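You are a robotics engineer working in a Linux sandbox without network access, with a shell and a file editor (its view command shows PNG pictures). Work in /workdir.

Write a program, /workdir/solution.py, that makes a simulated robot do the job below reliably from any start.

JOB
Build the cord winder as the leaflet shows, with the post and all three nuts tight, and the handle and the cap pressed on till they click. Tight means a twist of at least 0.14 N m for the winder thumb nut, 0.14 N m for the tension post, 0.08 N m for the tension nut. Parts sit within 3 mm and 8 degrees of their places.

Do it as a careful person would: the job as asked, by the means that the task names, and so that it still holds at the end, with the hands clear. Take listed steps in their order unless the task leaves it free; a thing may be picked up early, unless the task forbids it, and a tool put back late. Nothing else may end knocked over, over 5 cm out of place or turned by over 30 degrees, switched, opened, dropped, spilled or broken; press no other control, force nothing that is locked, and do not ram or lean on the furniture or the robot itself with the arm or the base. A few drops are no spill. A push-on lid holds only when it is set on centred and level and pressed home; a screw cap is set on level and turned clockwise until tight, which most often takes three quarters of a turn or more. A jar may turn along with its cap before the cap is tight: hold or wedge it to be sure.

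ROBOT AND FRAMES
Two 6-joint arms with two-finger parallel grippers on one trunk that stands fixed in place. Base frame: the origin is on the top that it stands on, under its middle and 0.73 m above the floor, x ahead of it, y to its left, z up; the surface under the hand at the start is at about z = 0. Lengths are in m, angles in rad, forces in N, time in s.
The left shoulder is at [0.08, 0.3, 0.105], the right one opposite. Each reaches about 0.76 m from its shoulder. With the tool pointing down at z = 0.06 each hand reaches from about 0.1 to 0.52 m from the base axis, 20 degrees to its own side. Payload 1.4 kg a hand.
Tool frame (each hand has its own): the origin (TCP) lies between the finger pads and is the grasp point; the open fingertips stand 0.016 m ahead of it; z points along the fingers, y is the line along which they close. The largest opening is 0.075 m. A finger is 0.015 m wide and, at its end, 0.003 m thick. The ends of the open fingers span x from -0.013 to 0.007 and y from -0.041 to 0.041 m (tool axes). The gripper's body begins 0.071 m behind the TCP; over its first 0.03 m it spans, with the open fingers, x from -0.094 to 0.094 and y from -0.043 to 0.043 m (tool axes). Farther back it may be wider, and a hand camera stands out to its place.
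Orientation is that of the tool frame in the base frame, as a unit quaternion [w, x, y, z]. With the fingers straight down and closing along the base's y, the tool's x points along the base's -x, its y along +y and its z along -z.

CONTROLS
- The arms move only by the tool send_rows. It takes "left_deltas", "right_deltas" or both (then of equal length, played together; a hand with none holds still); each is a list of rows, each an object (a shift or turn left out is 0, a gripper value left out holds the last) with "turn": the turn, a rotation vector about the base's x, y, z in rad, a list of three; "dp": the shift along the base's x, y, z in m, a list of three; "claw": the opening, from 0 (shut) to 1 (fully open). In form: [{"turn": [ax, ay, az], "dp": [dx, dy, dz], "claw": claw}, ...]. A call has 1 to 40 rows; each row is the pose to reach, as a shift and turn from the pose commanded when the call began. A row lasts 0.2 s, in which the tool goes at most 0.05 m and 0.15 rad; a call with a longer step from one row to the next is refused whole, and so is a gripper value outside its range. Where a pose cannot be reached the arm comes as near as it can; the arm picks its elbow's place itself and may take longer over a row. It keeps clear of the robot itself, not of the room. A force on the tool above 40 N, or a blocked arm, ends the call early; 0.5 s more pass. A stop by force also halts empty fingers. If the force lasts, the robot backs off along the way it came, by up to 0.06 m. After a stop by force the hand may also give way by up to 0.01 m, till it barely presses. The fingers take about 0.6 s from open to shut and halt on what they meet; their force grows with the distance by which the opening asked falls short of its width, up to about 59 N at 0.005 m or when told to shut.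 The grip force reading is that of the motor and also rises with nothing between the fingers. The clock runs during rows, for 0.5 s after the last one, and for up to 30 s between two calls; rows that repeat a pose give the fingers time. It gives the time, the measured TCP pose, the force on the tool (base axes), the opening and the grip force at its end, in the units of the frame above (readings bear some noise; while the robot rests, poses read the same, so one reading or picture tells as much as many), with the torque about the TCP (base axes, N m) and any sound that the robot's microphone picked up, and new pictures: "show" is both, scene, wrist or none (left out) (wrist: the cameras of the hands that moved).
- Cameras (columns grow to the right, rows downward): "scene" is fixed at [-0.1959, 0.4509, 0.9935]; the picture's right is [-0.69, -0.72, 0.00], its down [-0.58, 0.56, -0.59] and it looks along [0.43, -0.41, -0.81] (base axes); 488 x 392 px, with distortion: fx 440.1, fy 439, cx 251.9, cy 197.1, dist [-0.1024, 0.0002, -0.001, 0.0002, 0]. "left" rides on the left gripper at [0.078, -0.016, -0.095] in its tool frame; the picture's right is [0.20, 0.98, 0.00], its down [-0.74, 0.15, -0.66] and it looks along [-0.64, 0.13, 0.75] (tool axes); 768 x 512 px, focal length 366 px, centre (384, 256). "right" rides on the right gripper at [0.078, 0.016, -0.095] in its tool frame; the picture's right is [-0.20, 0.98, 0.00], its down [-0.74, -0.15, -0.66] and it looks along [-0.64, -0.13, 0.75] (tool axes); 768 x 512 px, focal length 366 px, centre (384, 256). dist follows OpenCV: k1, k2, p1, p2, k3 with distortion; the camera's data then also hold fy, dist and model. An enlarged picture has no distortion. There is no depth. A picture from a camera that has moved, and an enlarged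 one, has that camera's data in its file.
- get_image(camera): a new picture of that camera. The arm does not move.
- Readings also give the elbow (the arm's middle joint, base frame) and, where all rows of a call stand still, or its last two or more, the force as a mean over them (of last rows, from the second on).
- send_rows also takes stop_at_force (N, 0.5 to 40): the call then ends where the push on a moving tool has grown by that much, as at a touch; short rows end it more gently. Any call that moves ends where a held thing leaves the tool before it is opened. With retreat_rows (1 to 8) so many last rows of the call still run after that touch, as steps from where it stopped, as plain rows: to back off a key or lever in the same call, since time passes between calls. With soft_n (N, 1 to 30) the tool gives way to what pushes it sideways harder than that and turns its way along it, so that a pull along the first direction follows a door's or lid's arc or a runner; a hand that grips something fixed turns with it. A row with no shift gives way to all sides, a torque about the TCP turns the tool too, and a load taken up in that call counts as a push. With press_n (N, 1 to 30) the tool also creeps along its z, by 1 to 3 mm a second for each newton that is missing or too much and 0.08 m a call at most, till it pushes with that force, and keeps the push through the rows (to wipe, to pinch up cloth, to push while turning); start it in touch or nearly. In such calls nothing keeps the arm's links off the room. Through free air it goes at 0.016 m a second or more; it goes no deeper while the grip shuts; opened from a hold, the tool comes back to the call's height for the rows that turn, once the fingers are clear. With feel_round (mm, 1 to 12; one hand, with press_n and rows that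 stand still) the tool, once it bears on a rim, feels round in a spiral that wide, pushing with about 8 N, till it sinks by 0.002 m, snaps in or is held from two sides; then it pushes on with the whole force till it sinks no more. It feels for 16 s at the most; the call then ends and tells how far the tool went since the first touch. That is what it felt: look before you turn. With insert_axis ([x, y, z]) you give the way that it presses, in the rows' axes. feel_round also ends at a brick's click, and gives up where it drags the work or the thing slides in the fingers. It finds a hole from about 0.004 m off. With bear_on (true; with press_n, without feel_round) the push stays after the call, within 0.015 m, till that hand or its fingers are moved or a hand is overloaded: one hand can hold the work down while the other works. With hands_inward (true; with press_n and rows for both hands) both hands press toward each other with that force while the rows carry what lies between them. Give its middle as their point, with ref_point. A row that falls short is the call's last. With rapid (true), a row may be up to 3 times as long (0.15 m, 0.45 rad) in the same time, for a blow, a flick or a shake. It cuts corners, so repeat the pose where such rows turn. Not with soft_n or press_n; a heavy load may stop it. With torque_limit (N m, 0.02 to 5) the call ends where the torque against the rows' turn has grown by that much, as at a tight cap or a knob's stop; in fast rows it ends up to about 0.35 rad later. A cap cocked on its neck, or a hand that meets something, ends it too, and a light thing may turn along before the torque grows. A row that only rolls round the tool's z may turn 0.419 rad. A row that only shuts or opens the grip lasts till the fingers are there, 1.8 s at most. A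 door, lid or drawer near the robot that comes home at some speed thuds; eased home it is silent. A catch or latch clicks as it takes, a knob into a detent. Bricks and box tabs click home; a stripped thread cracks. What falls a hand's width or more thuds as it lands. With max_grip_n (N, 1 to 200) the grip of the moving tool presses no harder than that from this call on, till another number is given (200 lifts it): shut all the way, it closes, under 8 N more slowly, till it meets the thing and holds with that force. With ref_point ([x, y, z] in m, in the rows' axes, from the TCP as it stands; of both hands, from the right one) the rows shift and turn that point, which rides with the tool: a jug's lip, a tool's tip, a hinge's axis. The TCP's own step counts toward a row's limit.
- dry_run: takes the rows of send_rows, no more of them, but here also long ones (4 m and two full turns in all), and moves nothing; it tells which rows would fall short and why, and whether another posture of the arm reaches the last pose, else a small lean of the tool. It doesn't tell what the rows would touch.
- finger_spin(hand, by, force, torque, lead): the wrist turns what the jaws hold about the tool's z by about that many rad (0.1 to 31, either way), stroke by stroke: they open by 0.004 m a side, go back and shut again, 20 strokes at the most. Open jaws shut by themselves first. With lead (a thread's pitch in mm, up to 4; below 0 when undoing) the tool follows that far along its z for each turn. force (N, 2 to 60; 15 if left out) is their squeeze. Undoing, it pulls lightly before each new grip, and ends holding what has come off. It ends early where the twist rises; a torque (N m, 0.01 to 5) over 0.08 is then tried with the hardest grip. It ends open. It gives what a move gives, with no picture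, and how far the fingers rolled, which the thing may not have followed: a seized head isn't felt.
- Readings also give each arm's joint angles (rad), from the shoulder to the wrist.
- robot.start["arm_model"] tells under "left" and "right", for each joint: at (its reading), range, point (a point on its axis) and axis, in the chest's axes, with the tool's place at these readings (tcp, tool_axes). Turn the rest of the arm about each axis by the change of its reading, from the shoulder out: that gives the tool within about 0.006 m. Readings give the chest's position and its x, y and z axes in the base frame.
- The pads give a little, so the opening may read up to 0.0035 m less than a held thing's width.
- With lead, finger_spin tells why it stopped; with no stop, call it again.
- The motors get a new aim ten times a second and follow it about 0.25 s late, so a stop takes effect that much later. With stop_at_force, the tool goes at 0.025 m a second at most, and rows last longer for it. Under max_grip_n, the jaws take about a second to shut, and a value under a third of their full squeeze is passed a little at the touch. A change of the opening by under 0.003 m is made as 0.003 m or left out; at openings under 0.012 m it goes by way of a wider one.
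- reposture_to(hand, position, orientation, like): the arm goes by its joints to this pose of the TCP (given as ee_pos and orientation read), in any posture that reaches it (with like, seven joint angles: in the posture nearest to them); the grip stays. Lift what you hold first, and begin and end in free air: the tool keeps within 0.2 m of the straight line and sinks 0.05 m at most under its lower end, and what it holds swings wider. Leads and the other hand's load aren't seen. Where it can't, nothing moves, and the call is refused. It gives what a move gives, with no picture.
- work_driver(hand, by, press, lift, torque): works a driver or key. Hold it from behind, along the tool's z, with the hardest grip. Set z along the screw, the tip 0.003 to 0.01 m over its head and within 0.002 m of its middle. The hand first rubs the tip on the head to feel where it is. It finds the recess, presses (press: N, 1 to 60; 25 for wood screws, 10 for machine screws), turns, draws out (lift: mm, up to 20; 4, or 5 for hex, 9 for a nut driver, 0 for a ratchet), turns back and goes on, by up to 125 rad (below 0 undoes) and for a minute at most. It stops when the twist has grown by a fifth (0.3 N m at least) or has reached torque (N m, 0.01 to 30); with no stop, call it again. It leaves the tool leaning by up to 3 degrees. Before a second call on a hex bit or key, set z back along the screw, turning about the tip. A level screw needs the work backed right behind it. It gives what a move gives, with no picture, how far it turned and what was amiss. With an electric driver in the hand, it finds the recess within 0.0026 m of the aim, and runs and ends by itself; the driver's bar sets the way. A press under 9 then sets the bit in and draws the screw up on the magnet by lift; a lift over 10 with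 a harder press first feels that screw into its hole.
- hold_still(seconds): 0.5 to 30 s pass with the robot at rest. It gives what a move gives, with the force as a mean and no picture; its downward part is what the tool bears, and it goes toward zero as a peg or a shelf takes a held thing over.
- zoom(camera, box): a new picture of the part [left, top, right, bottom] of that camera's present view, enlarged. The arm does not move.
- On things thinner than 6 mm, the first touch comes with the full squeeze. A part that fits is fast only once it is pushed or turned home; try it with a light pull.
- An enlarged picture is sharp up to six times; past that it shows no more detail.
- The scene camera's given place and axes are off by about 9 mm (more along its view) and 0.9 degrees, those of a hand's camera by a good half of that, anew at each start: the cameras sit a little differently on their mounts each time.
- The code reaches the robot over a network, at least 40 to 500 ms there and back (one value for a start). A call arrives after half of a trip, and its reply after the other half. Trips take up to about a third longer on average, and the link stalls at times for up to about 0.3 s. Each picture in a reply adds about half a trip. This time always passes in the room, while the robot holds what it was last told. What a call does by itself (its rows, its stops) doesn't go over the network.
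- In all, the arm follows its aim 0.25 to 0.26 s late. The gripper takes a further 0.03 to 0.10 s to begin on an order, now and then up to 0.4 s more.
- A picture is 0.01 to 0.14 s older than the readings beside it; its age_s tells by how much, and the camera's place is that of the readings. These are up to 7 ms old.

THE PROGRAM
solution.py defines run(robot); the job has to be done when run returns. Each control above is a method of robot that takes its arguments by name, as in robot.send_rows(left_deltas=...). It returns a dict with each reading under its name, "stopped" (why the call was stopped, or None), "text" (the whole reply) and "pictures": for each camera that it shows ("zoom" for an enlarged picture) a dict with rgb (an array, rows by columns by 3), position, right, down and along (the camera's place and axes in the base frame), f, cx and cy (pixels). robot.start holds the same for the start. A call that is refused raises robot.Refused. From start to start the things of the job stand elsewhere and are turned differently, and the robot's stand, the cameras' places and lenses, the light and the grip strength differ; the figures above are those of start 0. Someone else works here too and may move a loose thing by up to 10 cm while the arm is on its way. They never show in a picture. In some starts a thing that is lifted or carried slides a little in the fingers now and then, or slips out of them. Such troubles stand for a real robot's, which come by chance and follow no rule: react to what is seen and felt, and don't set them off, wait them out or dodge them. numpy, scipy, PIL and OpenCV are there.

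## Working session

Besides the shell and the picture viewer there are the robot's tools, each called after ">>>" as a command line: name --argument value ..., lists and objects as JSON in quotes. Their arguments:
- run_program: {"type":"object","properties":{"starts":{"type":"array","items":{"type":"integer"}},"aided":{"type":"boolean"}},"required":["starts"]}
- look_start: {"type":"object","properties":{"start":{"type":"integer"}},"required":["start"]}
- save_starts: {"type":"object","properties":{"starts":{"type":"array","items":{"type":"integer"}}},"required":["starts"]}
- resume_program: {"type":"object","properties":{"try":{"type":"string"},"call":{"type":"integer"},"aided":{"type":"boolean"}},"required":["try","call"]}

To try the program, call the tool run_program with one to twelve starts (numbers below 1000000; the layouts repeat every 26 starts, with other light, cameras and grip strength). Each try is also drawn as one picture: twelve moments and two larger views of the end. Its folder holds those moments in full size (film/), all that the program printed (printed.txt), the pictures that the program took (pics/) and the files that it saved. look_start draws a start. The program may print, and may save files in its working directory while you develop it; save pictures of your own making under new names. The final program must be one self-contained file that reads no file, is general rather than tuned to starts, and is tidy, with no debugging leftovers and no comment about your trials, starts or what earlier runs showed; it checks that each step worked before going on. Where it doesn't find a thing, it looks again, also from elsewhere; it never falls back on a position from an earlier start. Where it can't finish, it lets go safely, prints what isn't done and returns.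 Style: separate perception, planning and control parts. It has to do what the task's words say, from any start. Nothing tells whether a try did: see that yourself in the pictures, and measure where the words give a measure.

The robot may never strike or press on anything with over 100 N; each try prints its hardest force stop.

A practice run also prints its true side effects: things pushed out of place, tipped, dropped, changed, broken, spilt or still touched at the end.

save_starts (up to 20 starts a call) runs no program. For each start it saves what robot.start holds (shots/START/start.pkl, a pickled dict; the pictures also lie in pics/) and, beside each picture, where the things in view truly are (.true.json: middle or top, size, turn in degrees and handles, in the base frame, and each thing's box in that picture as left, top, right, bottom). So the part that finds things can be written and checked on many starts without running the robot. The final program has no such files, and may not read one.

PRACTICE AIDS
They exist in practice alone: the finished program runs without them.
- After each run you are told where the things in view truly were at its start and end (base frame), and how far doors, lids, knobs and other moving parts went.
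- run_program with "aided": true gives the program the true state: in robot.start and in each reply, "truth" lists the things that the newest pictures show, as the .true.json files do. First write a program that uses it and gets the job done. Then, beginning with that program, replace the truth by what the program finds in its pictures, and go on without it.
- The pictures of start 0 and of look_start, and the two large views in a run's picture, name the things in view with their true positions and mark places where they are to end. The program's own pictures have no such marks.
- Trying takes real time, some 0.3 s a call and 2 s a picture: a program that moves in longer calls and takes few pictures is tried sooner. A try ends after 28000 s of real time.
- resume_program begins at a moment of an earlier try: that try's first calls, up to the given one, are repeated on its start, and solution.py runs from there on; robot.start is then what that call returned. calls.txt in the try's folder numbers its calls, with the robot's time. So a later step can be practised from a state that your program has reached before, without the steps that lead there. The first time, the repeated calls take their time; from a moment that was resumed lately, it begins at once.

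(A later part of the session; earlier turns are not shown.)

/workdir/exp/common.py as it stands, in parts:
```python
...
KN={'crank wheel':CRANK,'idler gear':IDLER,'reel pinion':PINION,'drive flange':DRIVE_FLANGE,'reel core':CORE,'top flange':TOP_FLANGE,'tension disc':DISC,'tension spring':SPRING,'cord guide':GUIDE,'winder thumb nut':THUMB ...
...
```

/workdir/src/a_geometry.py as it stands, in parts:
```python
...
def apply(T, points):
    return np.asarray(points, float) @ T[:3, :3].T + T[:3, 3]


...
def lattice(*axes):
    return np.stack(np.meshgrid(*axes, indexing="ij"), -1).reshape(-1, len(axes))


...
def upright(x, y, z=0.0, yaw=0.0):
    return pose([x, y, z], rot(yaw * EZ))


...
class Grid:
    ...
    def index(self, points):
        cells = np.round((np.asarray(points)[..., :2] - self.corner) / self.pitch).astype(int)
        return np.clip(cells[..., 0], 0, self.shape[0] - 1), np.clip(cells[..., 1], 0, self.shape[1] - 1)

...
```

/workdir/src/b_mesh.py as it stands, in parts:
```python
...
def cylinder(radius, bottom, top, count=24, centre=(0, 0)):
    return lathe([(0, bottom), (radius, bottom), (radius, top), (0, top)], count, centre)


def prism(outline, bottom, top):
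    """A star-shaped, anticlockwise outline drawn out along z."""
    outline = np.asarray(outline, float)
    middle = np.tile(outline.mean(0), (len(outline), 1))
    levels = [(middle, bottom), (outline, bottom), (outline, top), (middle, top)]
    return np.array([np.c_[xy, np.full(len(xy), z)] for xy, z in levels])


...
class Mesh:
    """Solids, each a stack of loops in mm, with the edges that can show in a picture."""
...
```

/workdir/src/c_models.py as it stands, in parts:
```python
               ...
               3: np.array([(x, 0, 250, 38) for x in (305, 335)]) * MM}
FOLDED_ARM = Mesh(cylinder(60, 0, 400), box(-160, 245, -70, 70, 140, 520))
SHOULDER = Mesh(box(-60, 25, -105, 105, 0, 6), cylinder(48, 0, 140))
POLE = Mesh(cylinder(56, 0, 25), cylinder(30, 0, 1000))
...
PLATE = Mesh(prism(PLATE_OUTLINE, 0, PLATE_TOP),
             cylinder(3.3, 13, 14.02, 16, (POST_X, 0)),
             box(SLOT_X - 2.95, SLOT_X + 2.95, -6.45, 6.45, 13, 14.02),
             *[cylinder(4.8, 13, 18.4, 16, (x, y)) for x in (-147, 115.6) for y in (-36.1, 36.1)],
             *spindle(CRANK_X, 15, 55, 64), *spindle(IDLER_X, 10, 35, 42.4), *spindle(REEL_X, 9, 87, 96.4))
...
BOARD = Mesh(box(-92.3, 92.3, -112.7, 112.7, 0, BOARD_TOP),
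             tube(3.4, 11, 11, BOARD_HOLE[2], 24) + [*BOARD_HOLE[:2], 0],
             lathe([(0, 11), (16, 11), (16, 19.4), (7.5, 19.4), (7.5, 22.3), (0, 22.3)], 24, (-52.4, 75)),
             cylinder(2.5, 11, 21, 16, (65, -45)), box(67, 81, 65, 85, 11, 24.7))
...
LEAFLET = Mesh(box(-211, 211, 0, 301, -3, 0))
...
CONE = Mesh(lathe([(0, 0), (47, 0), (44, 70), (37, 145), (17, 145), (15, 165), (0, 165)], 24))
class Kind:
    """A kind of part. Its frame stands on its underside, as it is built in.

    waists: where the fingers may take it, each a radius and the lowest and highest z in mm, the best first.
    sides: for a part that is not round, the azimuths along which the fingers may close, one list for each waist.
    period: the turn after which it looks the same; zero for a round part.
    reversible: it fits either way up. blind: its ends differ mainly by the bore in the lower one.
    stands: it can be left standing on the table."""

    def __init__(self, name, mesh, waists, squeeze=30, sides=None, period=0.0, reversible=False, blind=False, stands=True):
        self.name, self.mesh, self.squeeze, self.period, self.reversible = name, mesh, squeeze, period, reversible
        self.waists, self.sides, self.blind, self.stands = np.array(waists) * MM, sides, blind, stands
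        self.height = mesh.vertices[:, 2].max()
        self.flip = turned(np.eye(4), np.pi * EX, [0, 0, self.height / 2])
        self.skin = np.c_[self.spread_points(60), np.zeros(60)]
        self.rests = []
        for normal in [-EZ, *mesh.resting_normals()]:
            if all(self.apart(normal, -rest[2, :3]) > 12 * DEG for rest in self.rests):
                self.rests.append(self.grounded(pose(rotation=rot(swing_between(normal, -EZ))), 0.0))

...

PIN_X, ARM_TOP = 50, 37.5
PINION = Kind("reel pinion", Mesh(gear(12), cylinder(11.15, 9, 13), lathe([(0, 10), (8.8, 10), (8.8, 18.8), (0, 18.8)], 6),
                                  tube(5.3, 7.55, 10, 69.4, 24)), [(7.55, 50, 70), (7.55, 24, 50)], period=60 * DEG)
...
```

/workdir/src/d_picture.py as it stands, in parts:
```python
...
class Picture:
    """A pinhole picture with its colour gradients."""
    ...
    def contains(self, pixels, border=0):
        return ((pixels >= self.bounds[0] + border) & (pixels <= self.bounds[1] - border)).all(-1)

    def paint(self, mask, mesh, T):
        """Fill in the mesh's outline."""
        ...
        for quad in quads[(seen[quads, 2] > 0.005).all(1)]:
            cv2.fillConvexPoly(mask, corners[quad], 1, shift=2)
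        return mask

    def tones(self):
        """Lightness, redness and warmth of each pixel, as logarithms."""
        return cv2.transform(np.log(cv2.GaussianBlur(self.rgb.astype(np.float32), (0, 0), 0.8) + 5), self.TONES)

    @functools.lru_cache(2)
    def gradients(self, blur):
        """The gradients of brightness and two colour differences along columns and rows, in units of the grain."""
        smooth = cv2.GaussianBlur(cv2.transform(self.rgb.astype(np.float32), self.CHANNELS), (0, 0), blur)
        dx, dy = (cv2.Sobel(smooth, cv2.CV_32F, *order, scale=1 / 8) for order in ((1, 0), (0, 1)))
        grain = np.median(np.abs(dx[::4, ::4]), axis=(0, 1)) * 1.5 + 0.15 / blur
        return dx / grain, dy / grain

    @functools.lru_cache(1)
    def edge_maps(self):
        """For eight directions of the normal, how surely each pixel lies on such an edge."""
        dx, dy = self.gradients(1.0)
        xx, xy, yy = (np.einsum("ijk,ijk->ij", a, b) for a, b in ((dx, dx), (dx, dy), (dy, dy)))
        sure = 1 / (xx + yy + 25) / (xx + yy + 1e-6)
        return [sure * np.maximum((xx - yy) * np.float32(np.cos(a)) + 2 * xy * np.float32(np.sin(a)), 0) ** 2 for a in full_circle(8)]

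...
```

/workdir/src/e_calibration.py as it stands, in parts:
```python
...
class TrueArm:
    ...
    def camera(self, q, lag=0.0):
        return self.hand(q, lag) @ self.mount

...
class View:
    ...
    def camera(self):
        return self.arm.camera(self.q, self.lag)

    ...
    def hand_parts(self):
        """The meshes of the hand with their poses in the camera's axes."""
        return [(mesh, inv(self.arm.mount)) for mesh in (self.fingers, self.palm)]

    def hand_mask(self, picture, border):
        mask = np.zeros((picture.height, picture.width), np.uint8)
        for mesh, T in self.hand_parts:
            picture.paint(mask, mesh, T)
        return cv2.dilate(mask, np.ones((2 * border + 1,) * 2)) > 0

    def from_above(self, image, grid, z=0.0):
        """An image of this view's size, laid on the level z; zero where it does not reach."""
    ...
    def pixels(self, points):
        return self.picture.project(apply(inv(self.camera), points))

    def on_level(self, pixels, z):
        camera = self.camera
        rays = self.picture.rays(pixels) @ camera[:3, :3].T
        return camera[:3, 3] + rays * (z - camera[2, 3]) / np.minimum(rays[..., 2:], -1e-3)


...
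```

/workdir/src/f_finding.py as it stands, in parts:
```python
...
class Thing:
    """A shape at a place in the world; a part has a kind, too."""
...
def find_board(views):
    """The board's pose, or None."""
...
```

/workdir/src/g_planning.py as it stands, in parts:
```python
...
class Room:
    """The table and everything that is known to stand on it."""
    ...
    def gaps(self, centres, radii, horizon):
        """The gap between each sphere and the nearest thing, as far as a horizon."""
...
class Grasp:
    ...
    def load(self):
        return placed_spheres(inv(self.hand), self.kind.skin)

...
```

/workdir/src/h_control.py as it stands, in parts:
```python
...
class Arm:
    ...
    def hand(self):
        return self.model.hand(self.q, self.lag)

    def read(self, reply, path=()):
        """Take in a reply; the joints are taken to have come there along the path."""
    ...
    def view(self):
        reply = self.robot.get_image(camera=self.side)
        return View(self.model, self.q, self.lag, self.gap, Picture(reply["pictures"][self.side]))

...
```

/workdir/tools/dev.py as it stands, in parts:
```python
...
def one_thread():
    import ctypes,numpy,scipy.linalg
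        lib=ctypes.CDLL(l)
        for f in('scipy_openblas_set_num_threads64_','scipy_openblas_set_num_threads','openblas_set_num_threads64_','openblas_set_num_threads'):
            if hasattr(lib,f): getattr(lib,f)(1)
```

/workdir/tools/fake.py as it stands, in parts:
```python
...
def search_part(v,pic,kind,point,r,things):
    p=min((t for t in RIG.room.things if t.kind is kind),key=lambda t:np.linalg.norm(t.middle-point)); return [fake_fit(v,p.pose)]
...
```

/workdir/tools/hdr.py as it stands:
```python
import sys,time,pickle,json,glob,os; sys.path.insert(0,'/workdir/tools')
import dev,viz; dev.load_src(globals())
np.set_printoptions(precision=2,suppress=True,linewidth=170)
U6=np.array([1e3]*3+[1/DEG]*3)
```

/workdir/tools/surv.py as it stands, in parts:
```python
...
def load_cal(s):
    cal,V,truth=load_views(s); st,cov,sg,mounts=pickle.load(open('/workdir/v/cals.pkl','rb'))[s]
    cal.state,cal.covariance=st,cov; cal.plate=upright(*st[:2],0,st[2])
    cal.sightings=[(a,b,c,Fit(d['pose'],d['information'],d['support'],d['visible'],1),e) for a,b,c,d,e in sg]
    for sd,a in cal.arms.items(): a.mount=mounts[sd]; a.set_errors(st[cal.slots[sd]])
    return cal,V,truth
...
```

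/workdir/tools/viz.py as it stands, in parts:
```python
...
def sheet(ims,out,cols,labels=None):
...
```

View /workdir/v/m1.png

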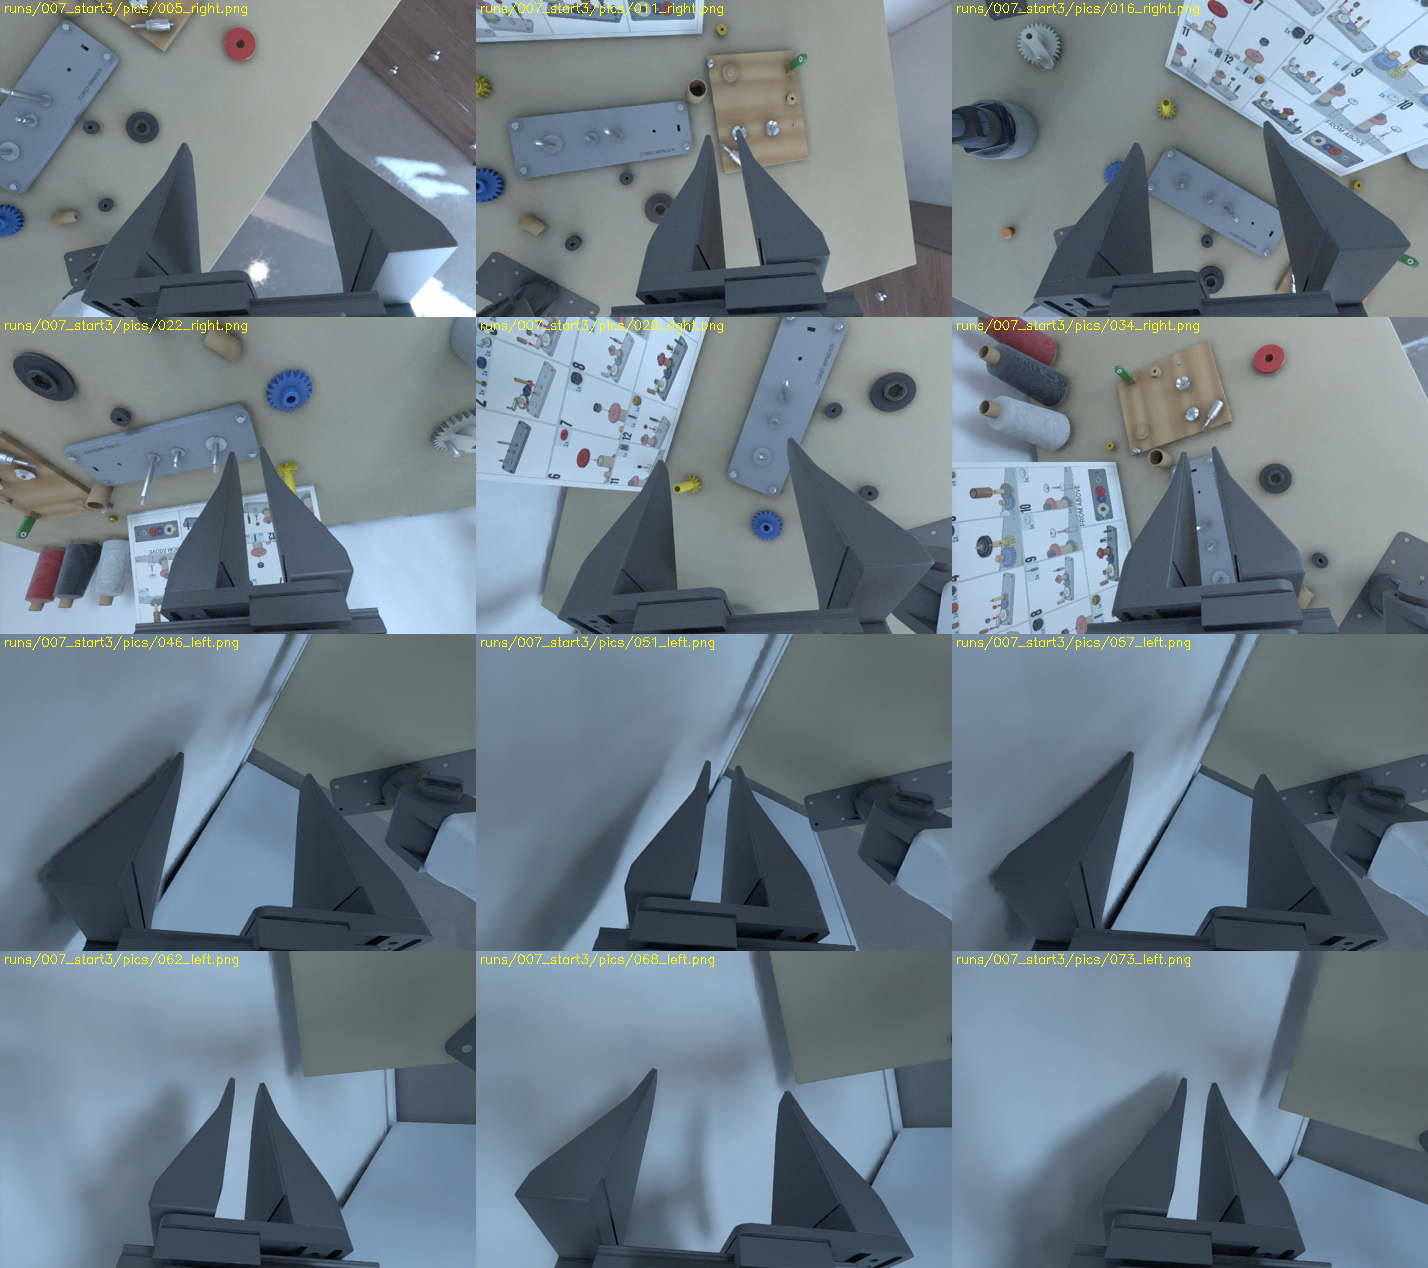

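```bash
cd /workdir && cat > tools/s0.py <<'E'
# survey data with fitted true parts
exec(open('/workdir/tools/hdr.py').read()); exec(open('tools/surv.py').read()); exec(open('exp/common.py').read())
dev.one_thread()
def stitched(v):
    tiles=v.tiles(); P=copy.copy(v.picture); im=np.zeros((1024,1536,3),np.uint8); f=tiles[0]['f']; k=f/v.picture.f
    P.f=f; P.centre=(v.picture.centre+.5)*k-.5; P.height,P.width=1024,1536; P.bounds=np.array([[0,0],[1535,1023.]])
    for t in tiles:
        T=Picture(t); R=v.picture.read_pose[:3,:3].T@T.read_pose[:3,:3]
        K=lambda p:np.array([[p.f,0,p.centre[0]],[0,p.f,p.centre[1]],[0,0,1]])
        H=K(P)@R@np.linalg.inv(K(T)); w=cv2.warpPerspective(t['rgb'],H,(1536,1024),flags=cv2.INTER_LINEAR,borderMode=cv2.BORDER_REPLICATE)
        m=cv2.warpPerspective(np.ones(t['rgb'].shape[:2],np.uint8),H,(1536,1024),flags=cv2.INTER_NEAREST)>0
        # undo the tile's own white balance
        small=cv2.resize(w,(768,512),interpolation=cv2.INTER_AREA); ms=cv2.erode(m[::2,::2].astype(np.uint8),np.ones((5,5)))>0
        g=np.median((v.picture.rgb[ms]+5.)/(small[ms]+5.),axis=0); im[m]=np.clip((w[m]+5.)*g-5,0,255)
    P.rgb=im; return P
def true_world(s):
    cal,V,truth=load_cal(s); th={t['name']:t for t in truth}; up=lambda t:upright(*t['centre'][:2],0,t['yaw']*DEG)
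    stand=up(th['cord winder leaflet']); things=[Thing(POLE,np.eye(4))]+[Thing(SHOULDER,upright(*a.kinematics.origin[:2])) for a in cal.arms.values()]
    things+=[Thing(LEAFLET,stand@LEAFLET_FACE),Thing(BEHIND_LEAFLET,stand),Thing(PLATE,cal.plate)]
    b=find_board(V); things.append(Thing(BOARD,b)); G=b@inv(up(th['winder parts board']))
    T=pickle.load(open('/workdir/v/truth.pkl','rb'))[s]
    return cal,V,things,stand,[dict(t,centre=apply(G,t['centre']),kind=KN[t['name']]) for t in T if t['name'] in KN],[t for t in T if 'cone' in t['name']]
if __name__=='__main__':
  out=[]
  for s in eval(sys.argv[1]):
    cal,V,things,stand,parts,cones=true_world(s)
    for v in V:
        if v.n==0: continue
        P=None; tones=v.picture.tones(); hand=v.hand_mask(v.picture,10); fm=cv2.erode(v.picture.paint(np.zeros((512,768),np.uint8),*v.hand_parts[0]),np.ones((9,9)))>0
        cells=lattice(np.arange(.1,.5,.02),np.arange(-.5,.3,.02),[0]); cells=cells[Room(things).gaps(cells,0,.03)>.02]; px=v.pixels(cells); px=px[v.picture.contains(px,3)].astype(int); px=px[~hand[px[:,1],px[:,0]]]
        if len(px)<30: continue
        table=np.median(tones[px[:,1],px[:,0]],0); fing=np.median(tones[fm],0)
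        for t in parts:
            p=v.pixels(t['centre']); c=apply(inv(v.camera),t['centre'])
            if c[2]<.1 or not v.picture.contains(p,25) or hand[int(p[1]),int(p[0])] or np.linalg.norm(c)>.55: continue
            P=P or stitched(v); F=search_part(v,P,t['kind'],t['centre'],.012,things)
            if not F or F[0].support<.4 or F[0].visible<.8: continue
            f=F[0]; m=cv2.erode(v.picture.paint(np.zeros((512,768),np.uint8),t['kind'].mesh,f.pose),np.ones((3,3)))>0; m&=~hand
            if m.sum()>10: out.append((s,v.n,t['kind'].name,f.support,table,fing,np.percentile(tones[m],[25,50,75],axis=0),v.camera@f.pose))
    print(s,len(out),flush=True)
  pickle.dump(out,open('v/col%s.pkl'%sys.argv[2],'wb'))
E
(time python3 tools/s0.py 'range(0,6)' a) > v/a.txt 2>&1 & python3 tools/s0.py 'range(6,12)' b > v/b.txt 2>&1; wait; cat v/a.txt v/b.txt
```

```text
0 50
1 86
2 140
3 172
4 200
5 235

real	1m40.023s
user	1m34.866s
sys	0m1.281s
6 53
7 112
8 160
9 201
10 246
11 294
```

```bash
cd /workdir && cat > tools/s1.py <<'E'
import pickle,numpy as np
np.set_printoptions(precision=2,suppress=True,linewidth=170,sign=' ',floatmode='fixed')
D=pickle.load(open('v/cola.pkl','rb'))+pickle.load(open('v/colb.pkl','rb'))
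for s in range(12):
    d=[x for x in D if x[0]==s]; print(s,'table',np.median([x[4] for x in d],0),np.std([x[4] for x in d],0),'tab-fing',np.median([x[4]-x[5] for x in d],0),np.std([x[4]-x[5] for x in d],0))
for k in sorted({x[2] for x in D}):
    d=[x for x in D if x[2]==k]; a=np.array([x[6][1]-x[4] for x in d]); b=np.array([x[6][1]-x[5] for x in d])
    print('%-15s %3d sup %.2f'%(k,len(d),np.median([x[3] for x in d])),'vs table',np.median(a,0),np.percentile(a,3,axis=0),np.percentile(a,97,axis=0),'sd',a.std(0),'sd fing',b.std(0),'iqr %.2f'%np.median([x[6][2,0]-x[6][0,0] for x in d]))
E
python3 tools/s1.py
```

```text
0 table [ 4.32 -0.13 -0.06] [ 0.05  0.01  0.02] tab-fing [ 0.72  0.12  0.27] [ 0.06  0.01  0.01]
1 table [ 4.48 -0.16 -0.07] [ 0.05  0.01  0.01] tab-fing [ 0.72  0.12  0.29] [ 0.14  0.01  0.02]
2 table [ 4.18 -0.15 -0.06] [ 0.08  0.02  0.03] tab-fing [ 0.77  0.13  0.30] [ 0.12  0.01  0.01]
3 table [ 4.71 -0.10 -0.02] [ 0.10  0.02  0.01] tab-fing [ 0.75  0.10  0.27] [ 0.06  0.01  0.01]
4 table [ 4.28 -0.10 -0.02] [ 0.09  0.01  0.01] tab-fing [ 0.64  0.14  0.30] [ 0.05  0.02  0.02]
5 table [ 4.34 -0.09  0.01] [ 0.07  0.04  0.05] tab-fing [ 0.75  0.11  0.27] [ 0.06  0.01  0.02]
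6 table [ 4.36 -0.15 -0.06] [ 0.09  0.01  0.01] tab-fing [ 0.81  0.12  0.29] [ 0.14  0.01  0.01]
7 table [ 4.28 -0.13 -0.07] [ 0.08  0.01  0.01] tab-fing [ 0.79  0.11  0.27] [ 0.14  0.01  0.01]
8 table [ 4.56 -0.15 -0.04] [ 0.09  0.02  0.02] tab-fing [ 0.70  0.13  0.29] [ 0.04  0.02  0.03]
9 table [ 4.36 -0.16 -0.06] [ 0.08  0.02  0.02] tab-fing [ 0.75  0.13  0.29] [ 0.07  0.01  0.02]
10 table [ 4.32 -0.17 -0.10] [ 0.07  0.01  0.01] tab-fing [ 0.79  0.12  0.27] [ 0.11  0.01  0.02]
11 table [ 4.34 -0.12  0.01] [ 0.06  0.04  0.04] tab-fing [ 0.74  0.11  0.26] [ 0.13  0.01  0.02]
cord guide       21 sup 0.75 vs table [-0.54 -0.53  0.03] [-0.73 -0.67 -0.05] [-0.35 -0.40  0.11] sd [ 0.12  0.09  0.04] sd fing [ 0.13  0.09  0.04] iqr 0.42
crank handle     37 sup 0.53 vs table [-0.21  0.15  0.22] [-0.49  0.12  0.15] [-0.01  0.17  0.25] sd [ 0.12  0.02  0.03] sd fing [ 0.14  0.01  0.02] iqr 0.25
crank wheel      41 sup 0.70 vs table [ 0.14 -0.06 -0.12] [-0.03 -0.09 -0.15] [ 0.27 -0.05 -0.10] sd [ 0.08  0.01  0.02] sd fing [ 0.12  0.02  0.02] iqr 0.27
drive flange     26 sup 0.56 vs table [-1.09 -0.13 -0.30] [-1.19 -0.17 -0.35] [-0.98 -0.08 -0.25] sd [ 0.06  0.03  0.03] sd fing [ 0.10  0.03  0.03] iqr 0.15
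idler cap        48 sup 0.60 vs table [-0.31  0.51  0.75] [-0.49  0.48  0.61] [-0.17  0.54  0.84] sd [ 0.10  0.02  0.06] sd fing [ 0.11  0.02  0.06] iqr 0.12
idler gear       46 sup 0.70 vs table [-0.70 -0.53 -1.01] [-0.83 -0.66 -1.14] [-0.54 -0.25 -0.76] sd [ 0.09  0.10  0.09] sd fing [ 0.13  0.09  0.09] iqr 0.26
reel core        38 sup 0.66 vs table [-0.54  0.14  0.17] [-0.83  0.09  0.10] [-0.21  0.18  0.24] sd [ 0.20  0.02  0.03] sd fing [ 0.20  0.02  0.04] iqr 1.07
reel pinion      39 sup 0.61 vs table [-0.41  0.09  1.03] [-0.52  0.06  0.84] [-0.06  0.10  1.19] sd [ 0.11  0.01  0.09] sd fing [ 0.14  0.02  0.10] iqr 0.43
tension disc     73 sup 0.68 vs table [ 0.23 -0.08 -0.22] [-0.01 -0.11 -0.26] [ 0.40 -0.03 -0.17] sd [ 0.11  0.02  0.03] sd fing [ 0.12  0.03  0.03] iqr 0.24
tension nut      31 sup 0.63 vs table [-0.46  0.16  0.85] [-0.71  0.14  0.76] [-0.15  0.26  0.95] sd [ 0.18  0.04  0.05] sd fing [ 0.15  0.04  0.05] iqr 0.30
tension post     30 sup 0.55 vs table [ 0.06 -0.07 -0.22] [-0.17 -0.10 -0.26] [ 0.18 -0.03 -0.13] sd [ 0.09  0.02  0.04] sd fing [ 0.13  0.02  0.04] iqr 0.28
tension spring   27 sup 0.53 vs table [ 0.06 -0.10 -0.23] [-0.10 -0.14 -0.31] [ 0.31 -0.04 -0.12] sd [ 0.11  0.03  0.06] sd fing [ 0.13  0.04  0.07] iqr 0.28
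thumb nut        36 sup 0.47 vs table [-0.95 -0.11 -0.28] [-1.11 -0.15 -0.32] [-0.84 -0.06 -0.20] sd [ 0.10  0.03  0.04] sd fing [ 0.11  0.04  0.05] iqr 0.15
top flange       36 sup 0.71 vs table [-0.58  1.02  0.35] [-0.70  0.89  0.26] [-0.47  1.18  0.42] sd [ 0.07  0.09  0.06] sd fing [ 0.07  0.09  0.05] iqr 0.03
```

```bash
cd /workdir && python3 - <<'E'
import re
p='src/c_models.py'; s=open(p).read()
s=s.replace('''    waists: where the fingers''','''    tone: its lightness, redness and warmth against those of the table.
    waists: where the fingers''')
s=s.replace('''def __init__(self, name, mesh, waists, squeeze=30,''','''def __init__(self, name, tone, mesh, waists, squeeze=30,''')
s=s.replace('''        self.height = mesh.vertices[:, 2].max()
''','''        self.tone, self.height = np.float32(tone), mesh.vertices[:, 2].max()
''')
s=s.replace('PIN_X, ARM_TOP = 50, 37.5\n','''YELLOW, BLUE, WHITE, WOOD = (-0.35, 0.09, 1.03), (-0.7, -0.5, -1.0), (0.12, -0.06, -0.13), (-0.3, 0.15, 0.2)
ORANGE, BLACK, RED, STEEL = (-0.3, 0.51, 0.75), (-1.03, -0.12, -0.29), (-0.58, 1.02, 0.35), (0.05, -0.08, -0.22)
BRASS, GREEN = (-0.45, 0.17, 0.85), (-0.54, -0.53, 0.03)
PIN_X, ARM_TOP = 50, 37.5
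''')
for n,c in [('reel pinion','YELLOW'),('idler gear','BLUE'),('crank wheel','WHITE'),('crank handle','WOOD'),('idler cap','ORANGE'),('thumb nut','BLACK'),('drive flange','BLACK'),('reel core','WOOD'),('top flange','RED'),('tension post','STEEL'),('tension disc','STEEL'),('tension spring','STEEL'),('tension nut','BRASS'),('cord guide','GREEN')]:
    s=s.replace('Kind("%s", '%n,'Kind("%s", %s, '%(n,c))
open(p,'w').write(s)
E
cat > src/f_scanning.py <<'E'


# ======================================================================================
# Perception: what lies on the table
# ======================================================================================

def grown(mask, pixels):
    """A mask widened by some pixels, or narrowed if they are fewer than none."""
    disc = cv2.getStructuringElement(cv2.MORPH_ELLIPSE, (2 * abs(int(pixels)) + 1,) * 2)
    return (cv2.dilate if pixels > 0 else cv2.erode)(mask.astype(np.uint8), disc) > 0


def tones_against_table(view):
    """A view's tones less those of the table; the grey fingers tell what the table looks like in this light."""
    tones = view.picture.tones()
    fingers = grown(view.picture.paint(np.zeros(tones.shape[:2], np.uint8), *view.hand_parts[0]), -4)
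    table, samples = np.median(tones[fingers], axis=0) + np.float32([0.74, 0.12, 0.28]), tones[::6, ::6].reshape(-1, 3)
    for reach in (0.1, 0.06):
        near = samples[np.linalg.norm((samples - table) * [0.2, 1, 1], axis=1) < reach]
        table = np.median(near, axis=0) if len(near) > 200 else table
    return tones - table


def even_ground(tones, region, tone, leeway):
    """Where in a region the tones are those of a ground that changes only slowly about a tone."""
    def near(reference, reach):
        away = tones - reference
        return region & (np.hypot(away[..., 1], away[..., 2]) < reach * leeway) & (away[..., 0] > -0.7) & (away[..., 0] < 0.6)

    weights = near(tone, 1.4).astype(np.float32)[..., None]
    sums = cv2.blur(np.concatenate([tones * weights, weights], -1), (81, 81))
    return near((sums[..., :3] + 0.02 * tone) / (sums[..., 3:] + 0.02), 1.0)


class Scan:
    """A wide view, taken apart into bare ground, known things and what is strange."""

    def __init__(self, view):
        self.view, self.tones = view, tones_against_table(view)
        self.hand = view.hand_mask(view.picture, 7)
        slopes = sum(cv2.Sobel(self.tones, cv2.CV_32F, *order, scale=1 / 8) ** 2 for order in ((1, 0), (0, 1))).sum(-1)
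        self.sharp = slopes > 0.035 ** 2 + 12 * np.median(slopes[::4, ::4])
        self.table = grown(grown(even_ground(self.tones, ~self.hand, np.zeros(3, np.float32), 0.07) & ~self.sharp, -3), 3)

    def outline(self, mesh, T):
        return self.view.picture.paint(np.zeros(self.hand.shape, np.uint8), mesh, inv(self.view.camera) @ T) > 0

    def coloured(self, kind):
        """Where the picture has the colour of a kind of part."""
        away = self.tones - kind.tone
        hue = np.hypot(away[..., 1], away[..., 2]) / (0.09 + 0.3 * np.linalg.norm(kind.tone[1:]))
        return (hue < 1) & (np.abs(away[..., 0]) < 0.6) & ~self.table

    def scale(self, point):
        """Pixels to a metre at a point."""
        return self.view.picture.f / max(apply(inv(self.view.camera), point)[2], 0.05)

    def bare(self, things):
        """The bare ground of the table, the plate and the board, with the known features of the last two."""
        bare = self.table.copy()
        for thing in things:
            if thing.mesh in (PLATE, BOARD):
                margin = 2 + 2.5 * MM * self.scale(thing.middle)
                slab, *features = (self.outline(Mesh(solid), thing.pose) for solid in thing.mesh.solids)
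                top = self.outline(Mesh(thing.mesh.solids[0][[2, 2, 3]]), thing.pose)
                inside = grown(top, -margin) & ~grown(np.any(features, axis=0), margin)
                bare |= grown(np.any([slab, *features], axis=0), margin) & ~inside & ~self.vivid(thing, inside)
                if (inside & ~self.hand).sum() > 200:
                    tone = np.median(self.tones[inside & ~self.hand], axis=0)
                    bare |= even_ground(self.tones, inside, tone, 0.1) & ~self.sharp
        return bare

    def vivid(self, thing, inside):
        return False

    def hidden(self, things):
        """What the hand, its arm and the tall fixtures hide."""
        mask = np.zeros(self.hand.shape, np.uint8)
        back, links = inv(self.view.camera), self.view.arm.links(self.view.q)
        for thing in things:
            if thing.mesh in (SHOULDER, POLE, LEAFLET, CONE, FOLDED_ARM):
                self.view.picture.paint(mask, thing.mesh, back @ thing.pose)
        self.view.picture.paint(mask, UPPER_ARM, back @ links[1])
        return grown(mask, 3) | self.hand

    def strange(self, things, outline):
        """What no known thing explains, on a table with the given outline."""
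        on_table = self.outline(Mesh(prism(outline[:, :2] / MM, -1, 0)), np.eye(4))
        mask = on_table & ~self.bare(things) & ~self.hidden(things)
        for thing in things:
            if thing.kind:
                mask &= ~self.explained(thing)
        return grown(grown(grown(mask, 2), -4), 2)

    def explained(self, part):
        return grown(self.outline(part.mesh, part.pose), 3 + 3.5 * MM * self.scale(part.middle))
E
python3 - <<'E'
p='/workdir/src/c_models.py'; s=open(p).read()
s=s.replace("FOLDED_ARM = Mesh(","UPPER_ARM = Mesh(*[cylinder(55, z, z + 30, 12, (20, 0)) for z in range(0, 300, 30)])\nFOLDED_ARM = Mesh(")
open(p,'w').write(s)
E
cat > tools/s2.py <<'E'
exec(open('tools/s0.py').read().split("if __name__")[0])
ims=[]
for s,ks in eval(sys.argv[1]):
    cal,V,things,stand,parts,cones=true_world(s); things+=[Thing(CONE,upright(*c['centre'][:2])) for c in cones]
    V=[v for v in V if v.n]; S=[Scan(v) for v in V]
    bare=sum(sc.view.from_above(sc.table.astype(np.float32),SEARCH_GRID)>.9 for sc in S)>0
    lab,n=ndimage.label(grown(grown(bare,-1),1)); big=lab==1+np.bincount(lab.ravel())[1:].argmax(); P=np.c_[SEARCH_GRID.x[big],SEARCH_GRID.y[big]]; hull=P[ConvexHull(P).vertices]
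    for k in ks:
        sc=S[k]; t0=time.time(); m=sc.strange(things,hull); im=(255*(sc.view.picture.rgb[:,:,::-1]/255.)**.7).astype(np.uint8)
        im[sc.hidden(things)]//=2; im[grown(m,1)&~grown(m,-1)]=(255,0,255); im[grown(sc.table,1)&~sc.table&~grown(m,3)]=(0,255,0); ims.append(cv2.resize(im,None,fx=.66,fy=.66,interpolation=cv2.INTER_AREA))
print(time.time()-t0); viz.sheet(ims,'v/m1.png',3)
E
python3 tools/s2.py '[(5,[0,1,5]),(11,[1,2,5]),(2,[1,4,5])]'
```

```text
/workdir/src/f_scanning.py:67: DeprecationWarning: Bitwise inversion '~' on bool is deprecated and will be removed in Python 3.16. This returns the bitwise inversion of the underlying int object and is usually not what you expect from negating a bool. Use the 'not' operator for boolean negation or ~int(x) if you really want the bitwise inversion of the underlying int.
  bare |= grown(np.any([slab, *features], axis=0), margin) & ~inside & ~self.vivid(thing, inside)
Traceback (most recent call last):
  File "/workdir/tools/s2.py", line 9, in <module>
    sc=S[k]; t0=time.time(); m=sc.strange(things,hull); im=(255*(sc.view.picture.rgb[:,:,::-1]/255.)**.7).astype(np.uint8)
                               ~~~~~~~~~~^^^^^^^^^^^^^
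  File "/workdir/src/f_scanning.py", line 89, in strange
    mask = on_table & ~self.bare(things) & ~self.hidden(things)
                       ~~~~~~~~~^^^^^^^^
  File "/workdir/src/f_scanning.py", line 67, in bare
    bare |= grown(np.any([slab, *features], axis=0), margin) & ~inside & ~self.vivid(thing, inside)
numpy._core._exceptions._UFuncOutputCastingError: Cannot cast ufunc 'bitwise_or' output from dtype('int64') to dtype('bool') with casting rule 'same_kind'
```

View /workdir/v/m1.png

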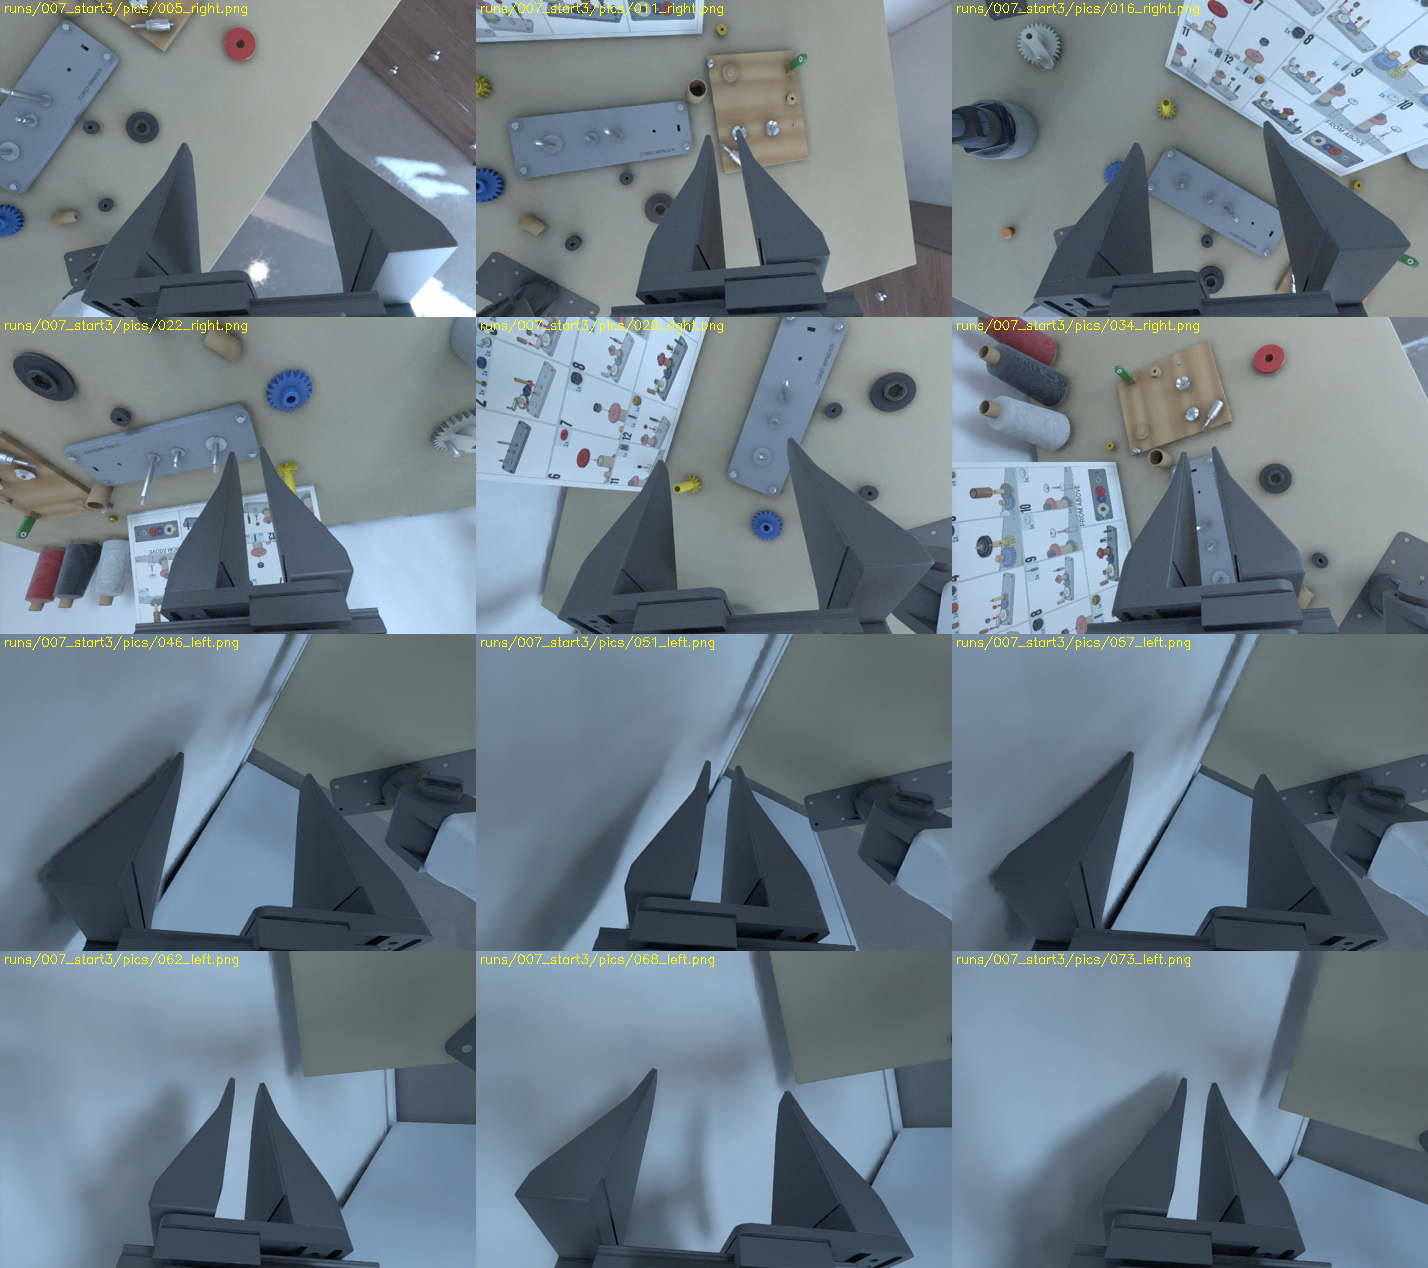

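```bash
cd /workdir && rm v/m1.png; python3 - <<'E'
p='/workdir/src/f_scanning.py'; s=open(p).read()
a=s.index('    def bare(self, things):'); b=s.index('    def hidden(self, things):')
s=s[:a]+'''    def bare_on(self, fixture):
        """Where the plate or the board shows as it is, with nothing on it."""
        margin = 2 + 2.5 * MM * self.scale(fixture.middle)
        face, features = (self.outline(mesh, fixture.pose) for mesh in face_and_features(fixture.mesh))
        inside = grown(face, -margin) & ~grown(features, margin) & ~self.hand
        rest = grown(self.outline(fixture.mesh, fixture.pose), margin) & ~inside
        if inside.sum() < 200:
            return rest
        tone = np.median(self.tones[inside], axis=0)
        hues, hue = self.tones[..., 1:], tone[1:]
        away = hues - np.clip(hues @ hue / (hue @ hue), 0, 1)[..., None] * hue
        return even_ground(self.tones, inside, tone, 0.1) & ~self.sharp | rest & (np.hypot(away[..., 0], away[..., 1]) < 0.13)

'''+s[b:]
a=s.index('    def strange(self'); b=s.index('    def explained(self')
s=s[:a]+'''    def strange(self, things, tabletop):
        """What no known thing explains; tabletop marks the cells of the search grid that lie on the table."""
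        ground = self.view.on_level(np.indices(self.hand.shape[::-1]).T, 5 * MM)
        mask = tabletop[SEARCH_GRID.index(ground)] & ~self.table & ~self.hidden(things)
        for thing in things:
            if thing.kind or thing.mesh in (PLATE, BOARD):
                mask &= ~(self.explained(thing) if thing.kind else self.bare_on(thing))
        return grown(grown(grown(mask, 2), -4), 2)

'''+s[b:]
s=s.replace('class Scan:','''@functools.lru_cache(2)
def face_and_features(mesh):
    """The top face of the plate or the board, and what stands on it."""
    slab, *features = mesh.solids
    return Mesh(np.concatenate([slab[2:] - [0, 0, 0.1], slab[2:]])[[1, 0, 2, 3]]), Mesh(*features)


class Scan:''')
open(p,'w').write(s)
E
sed -i 's/hull=P\[ConvexHull(P).vertices\]/hull=cv2.fillConvexPoly(np.zeros(SEARCH_GRID.shape,np.uint8),SEARCH_GRID.polygon(P[ConvexHull(P).vertices]),1)>0/' tools/s2.py
python3 tools/s2.py '[(5,[0,1,5]),(11,[1,2,5]),(2,[1,4,5])]'
```

```text
0.1655440330505371
```

View /workdir/v/m1.png

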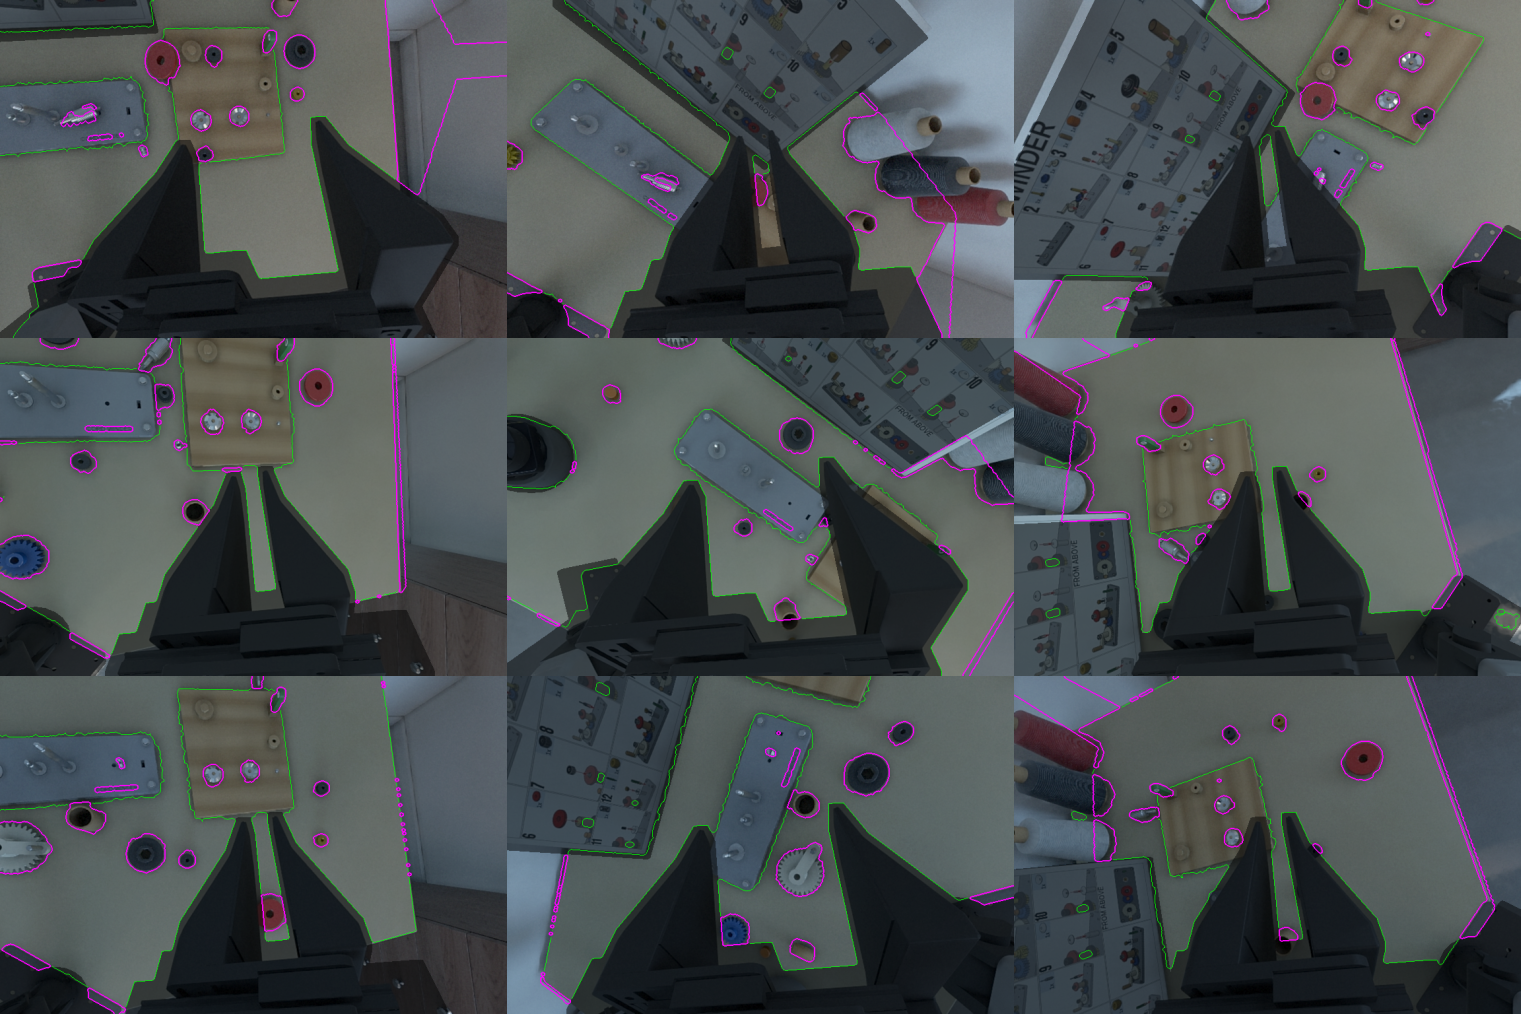

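```bash
cd /workdir && rm -f v/m1.png; cat > tools/s3.py <<'E'
exec(open('tools/s0.py').read().split("if __name__")[0])
class G: pitch=.001; shape=(300,340)
ims=[]
for s in (5,2,9,8):
    cal,V,truth=load_cal(s)
    for side in('right','left'):
        o=cal.arms[side].kinematics.origin; g=G(); g.corner=o[:2]-[.15,.17]; g.x,g.y=(g.corner[:,None,None]+np.indices(g.shape)*g.pitch).astype(np.float32)
        best=[]
        for v in V:
            if not v.n: continue
            m=v.from_above((~v.hand_mask(v.picture,5)).astype(np.float32),g,.004); best.append((m[130:260,30:310].mean(),v,m))
        _,v,m=max(best,key=lambda b:b[0]); im=v.from_above(v.picture.rgb[:,:,::-1].copy(),g,.004); im=(255*(im/255.)**.5).astype(np.uint8)
        for x in range(0,300,50): im[x,::4]=(0,255,255) if x==150 else (0,160,0)
        for y in range(20,340,50): im[::4,y]=(0,255,255) if y==170 else (0,160,0)
        ims.append(im[::-1,::-1])
viz.sheet(ims,'v/m1.png',4)
E
python3 tools/s3.py
```

```text
(no output)
```

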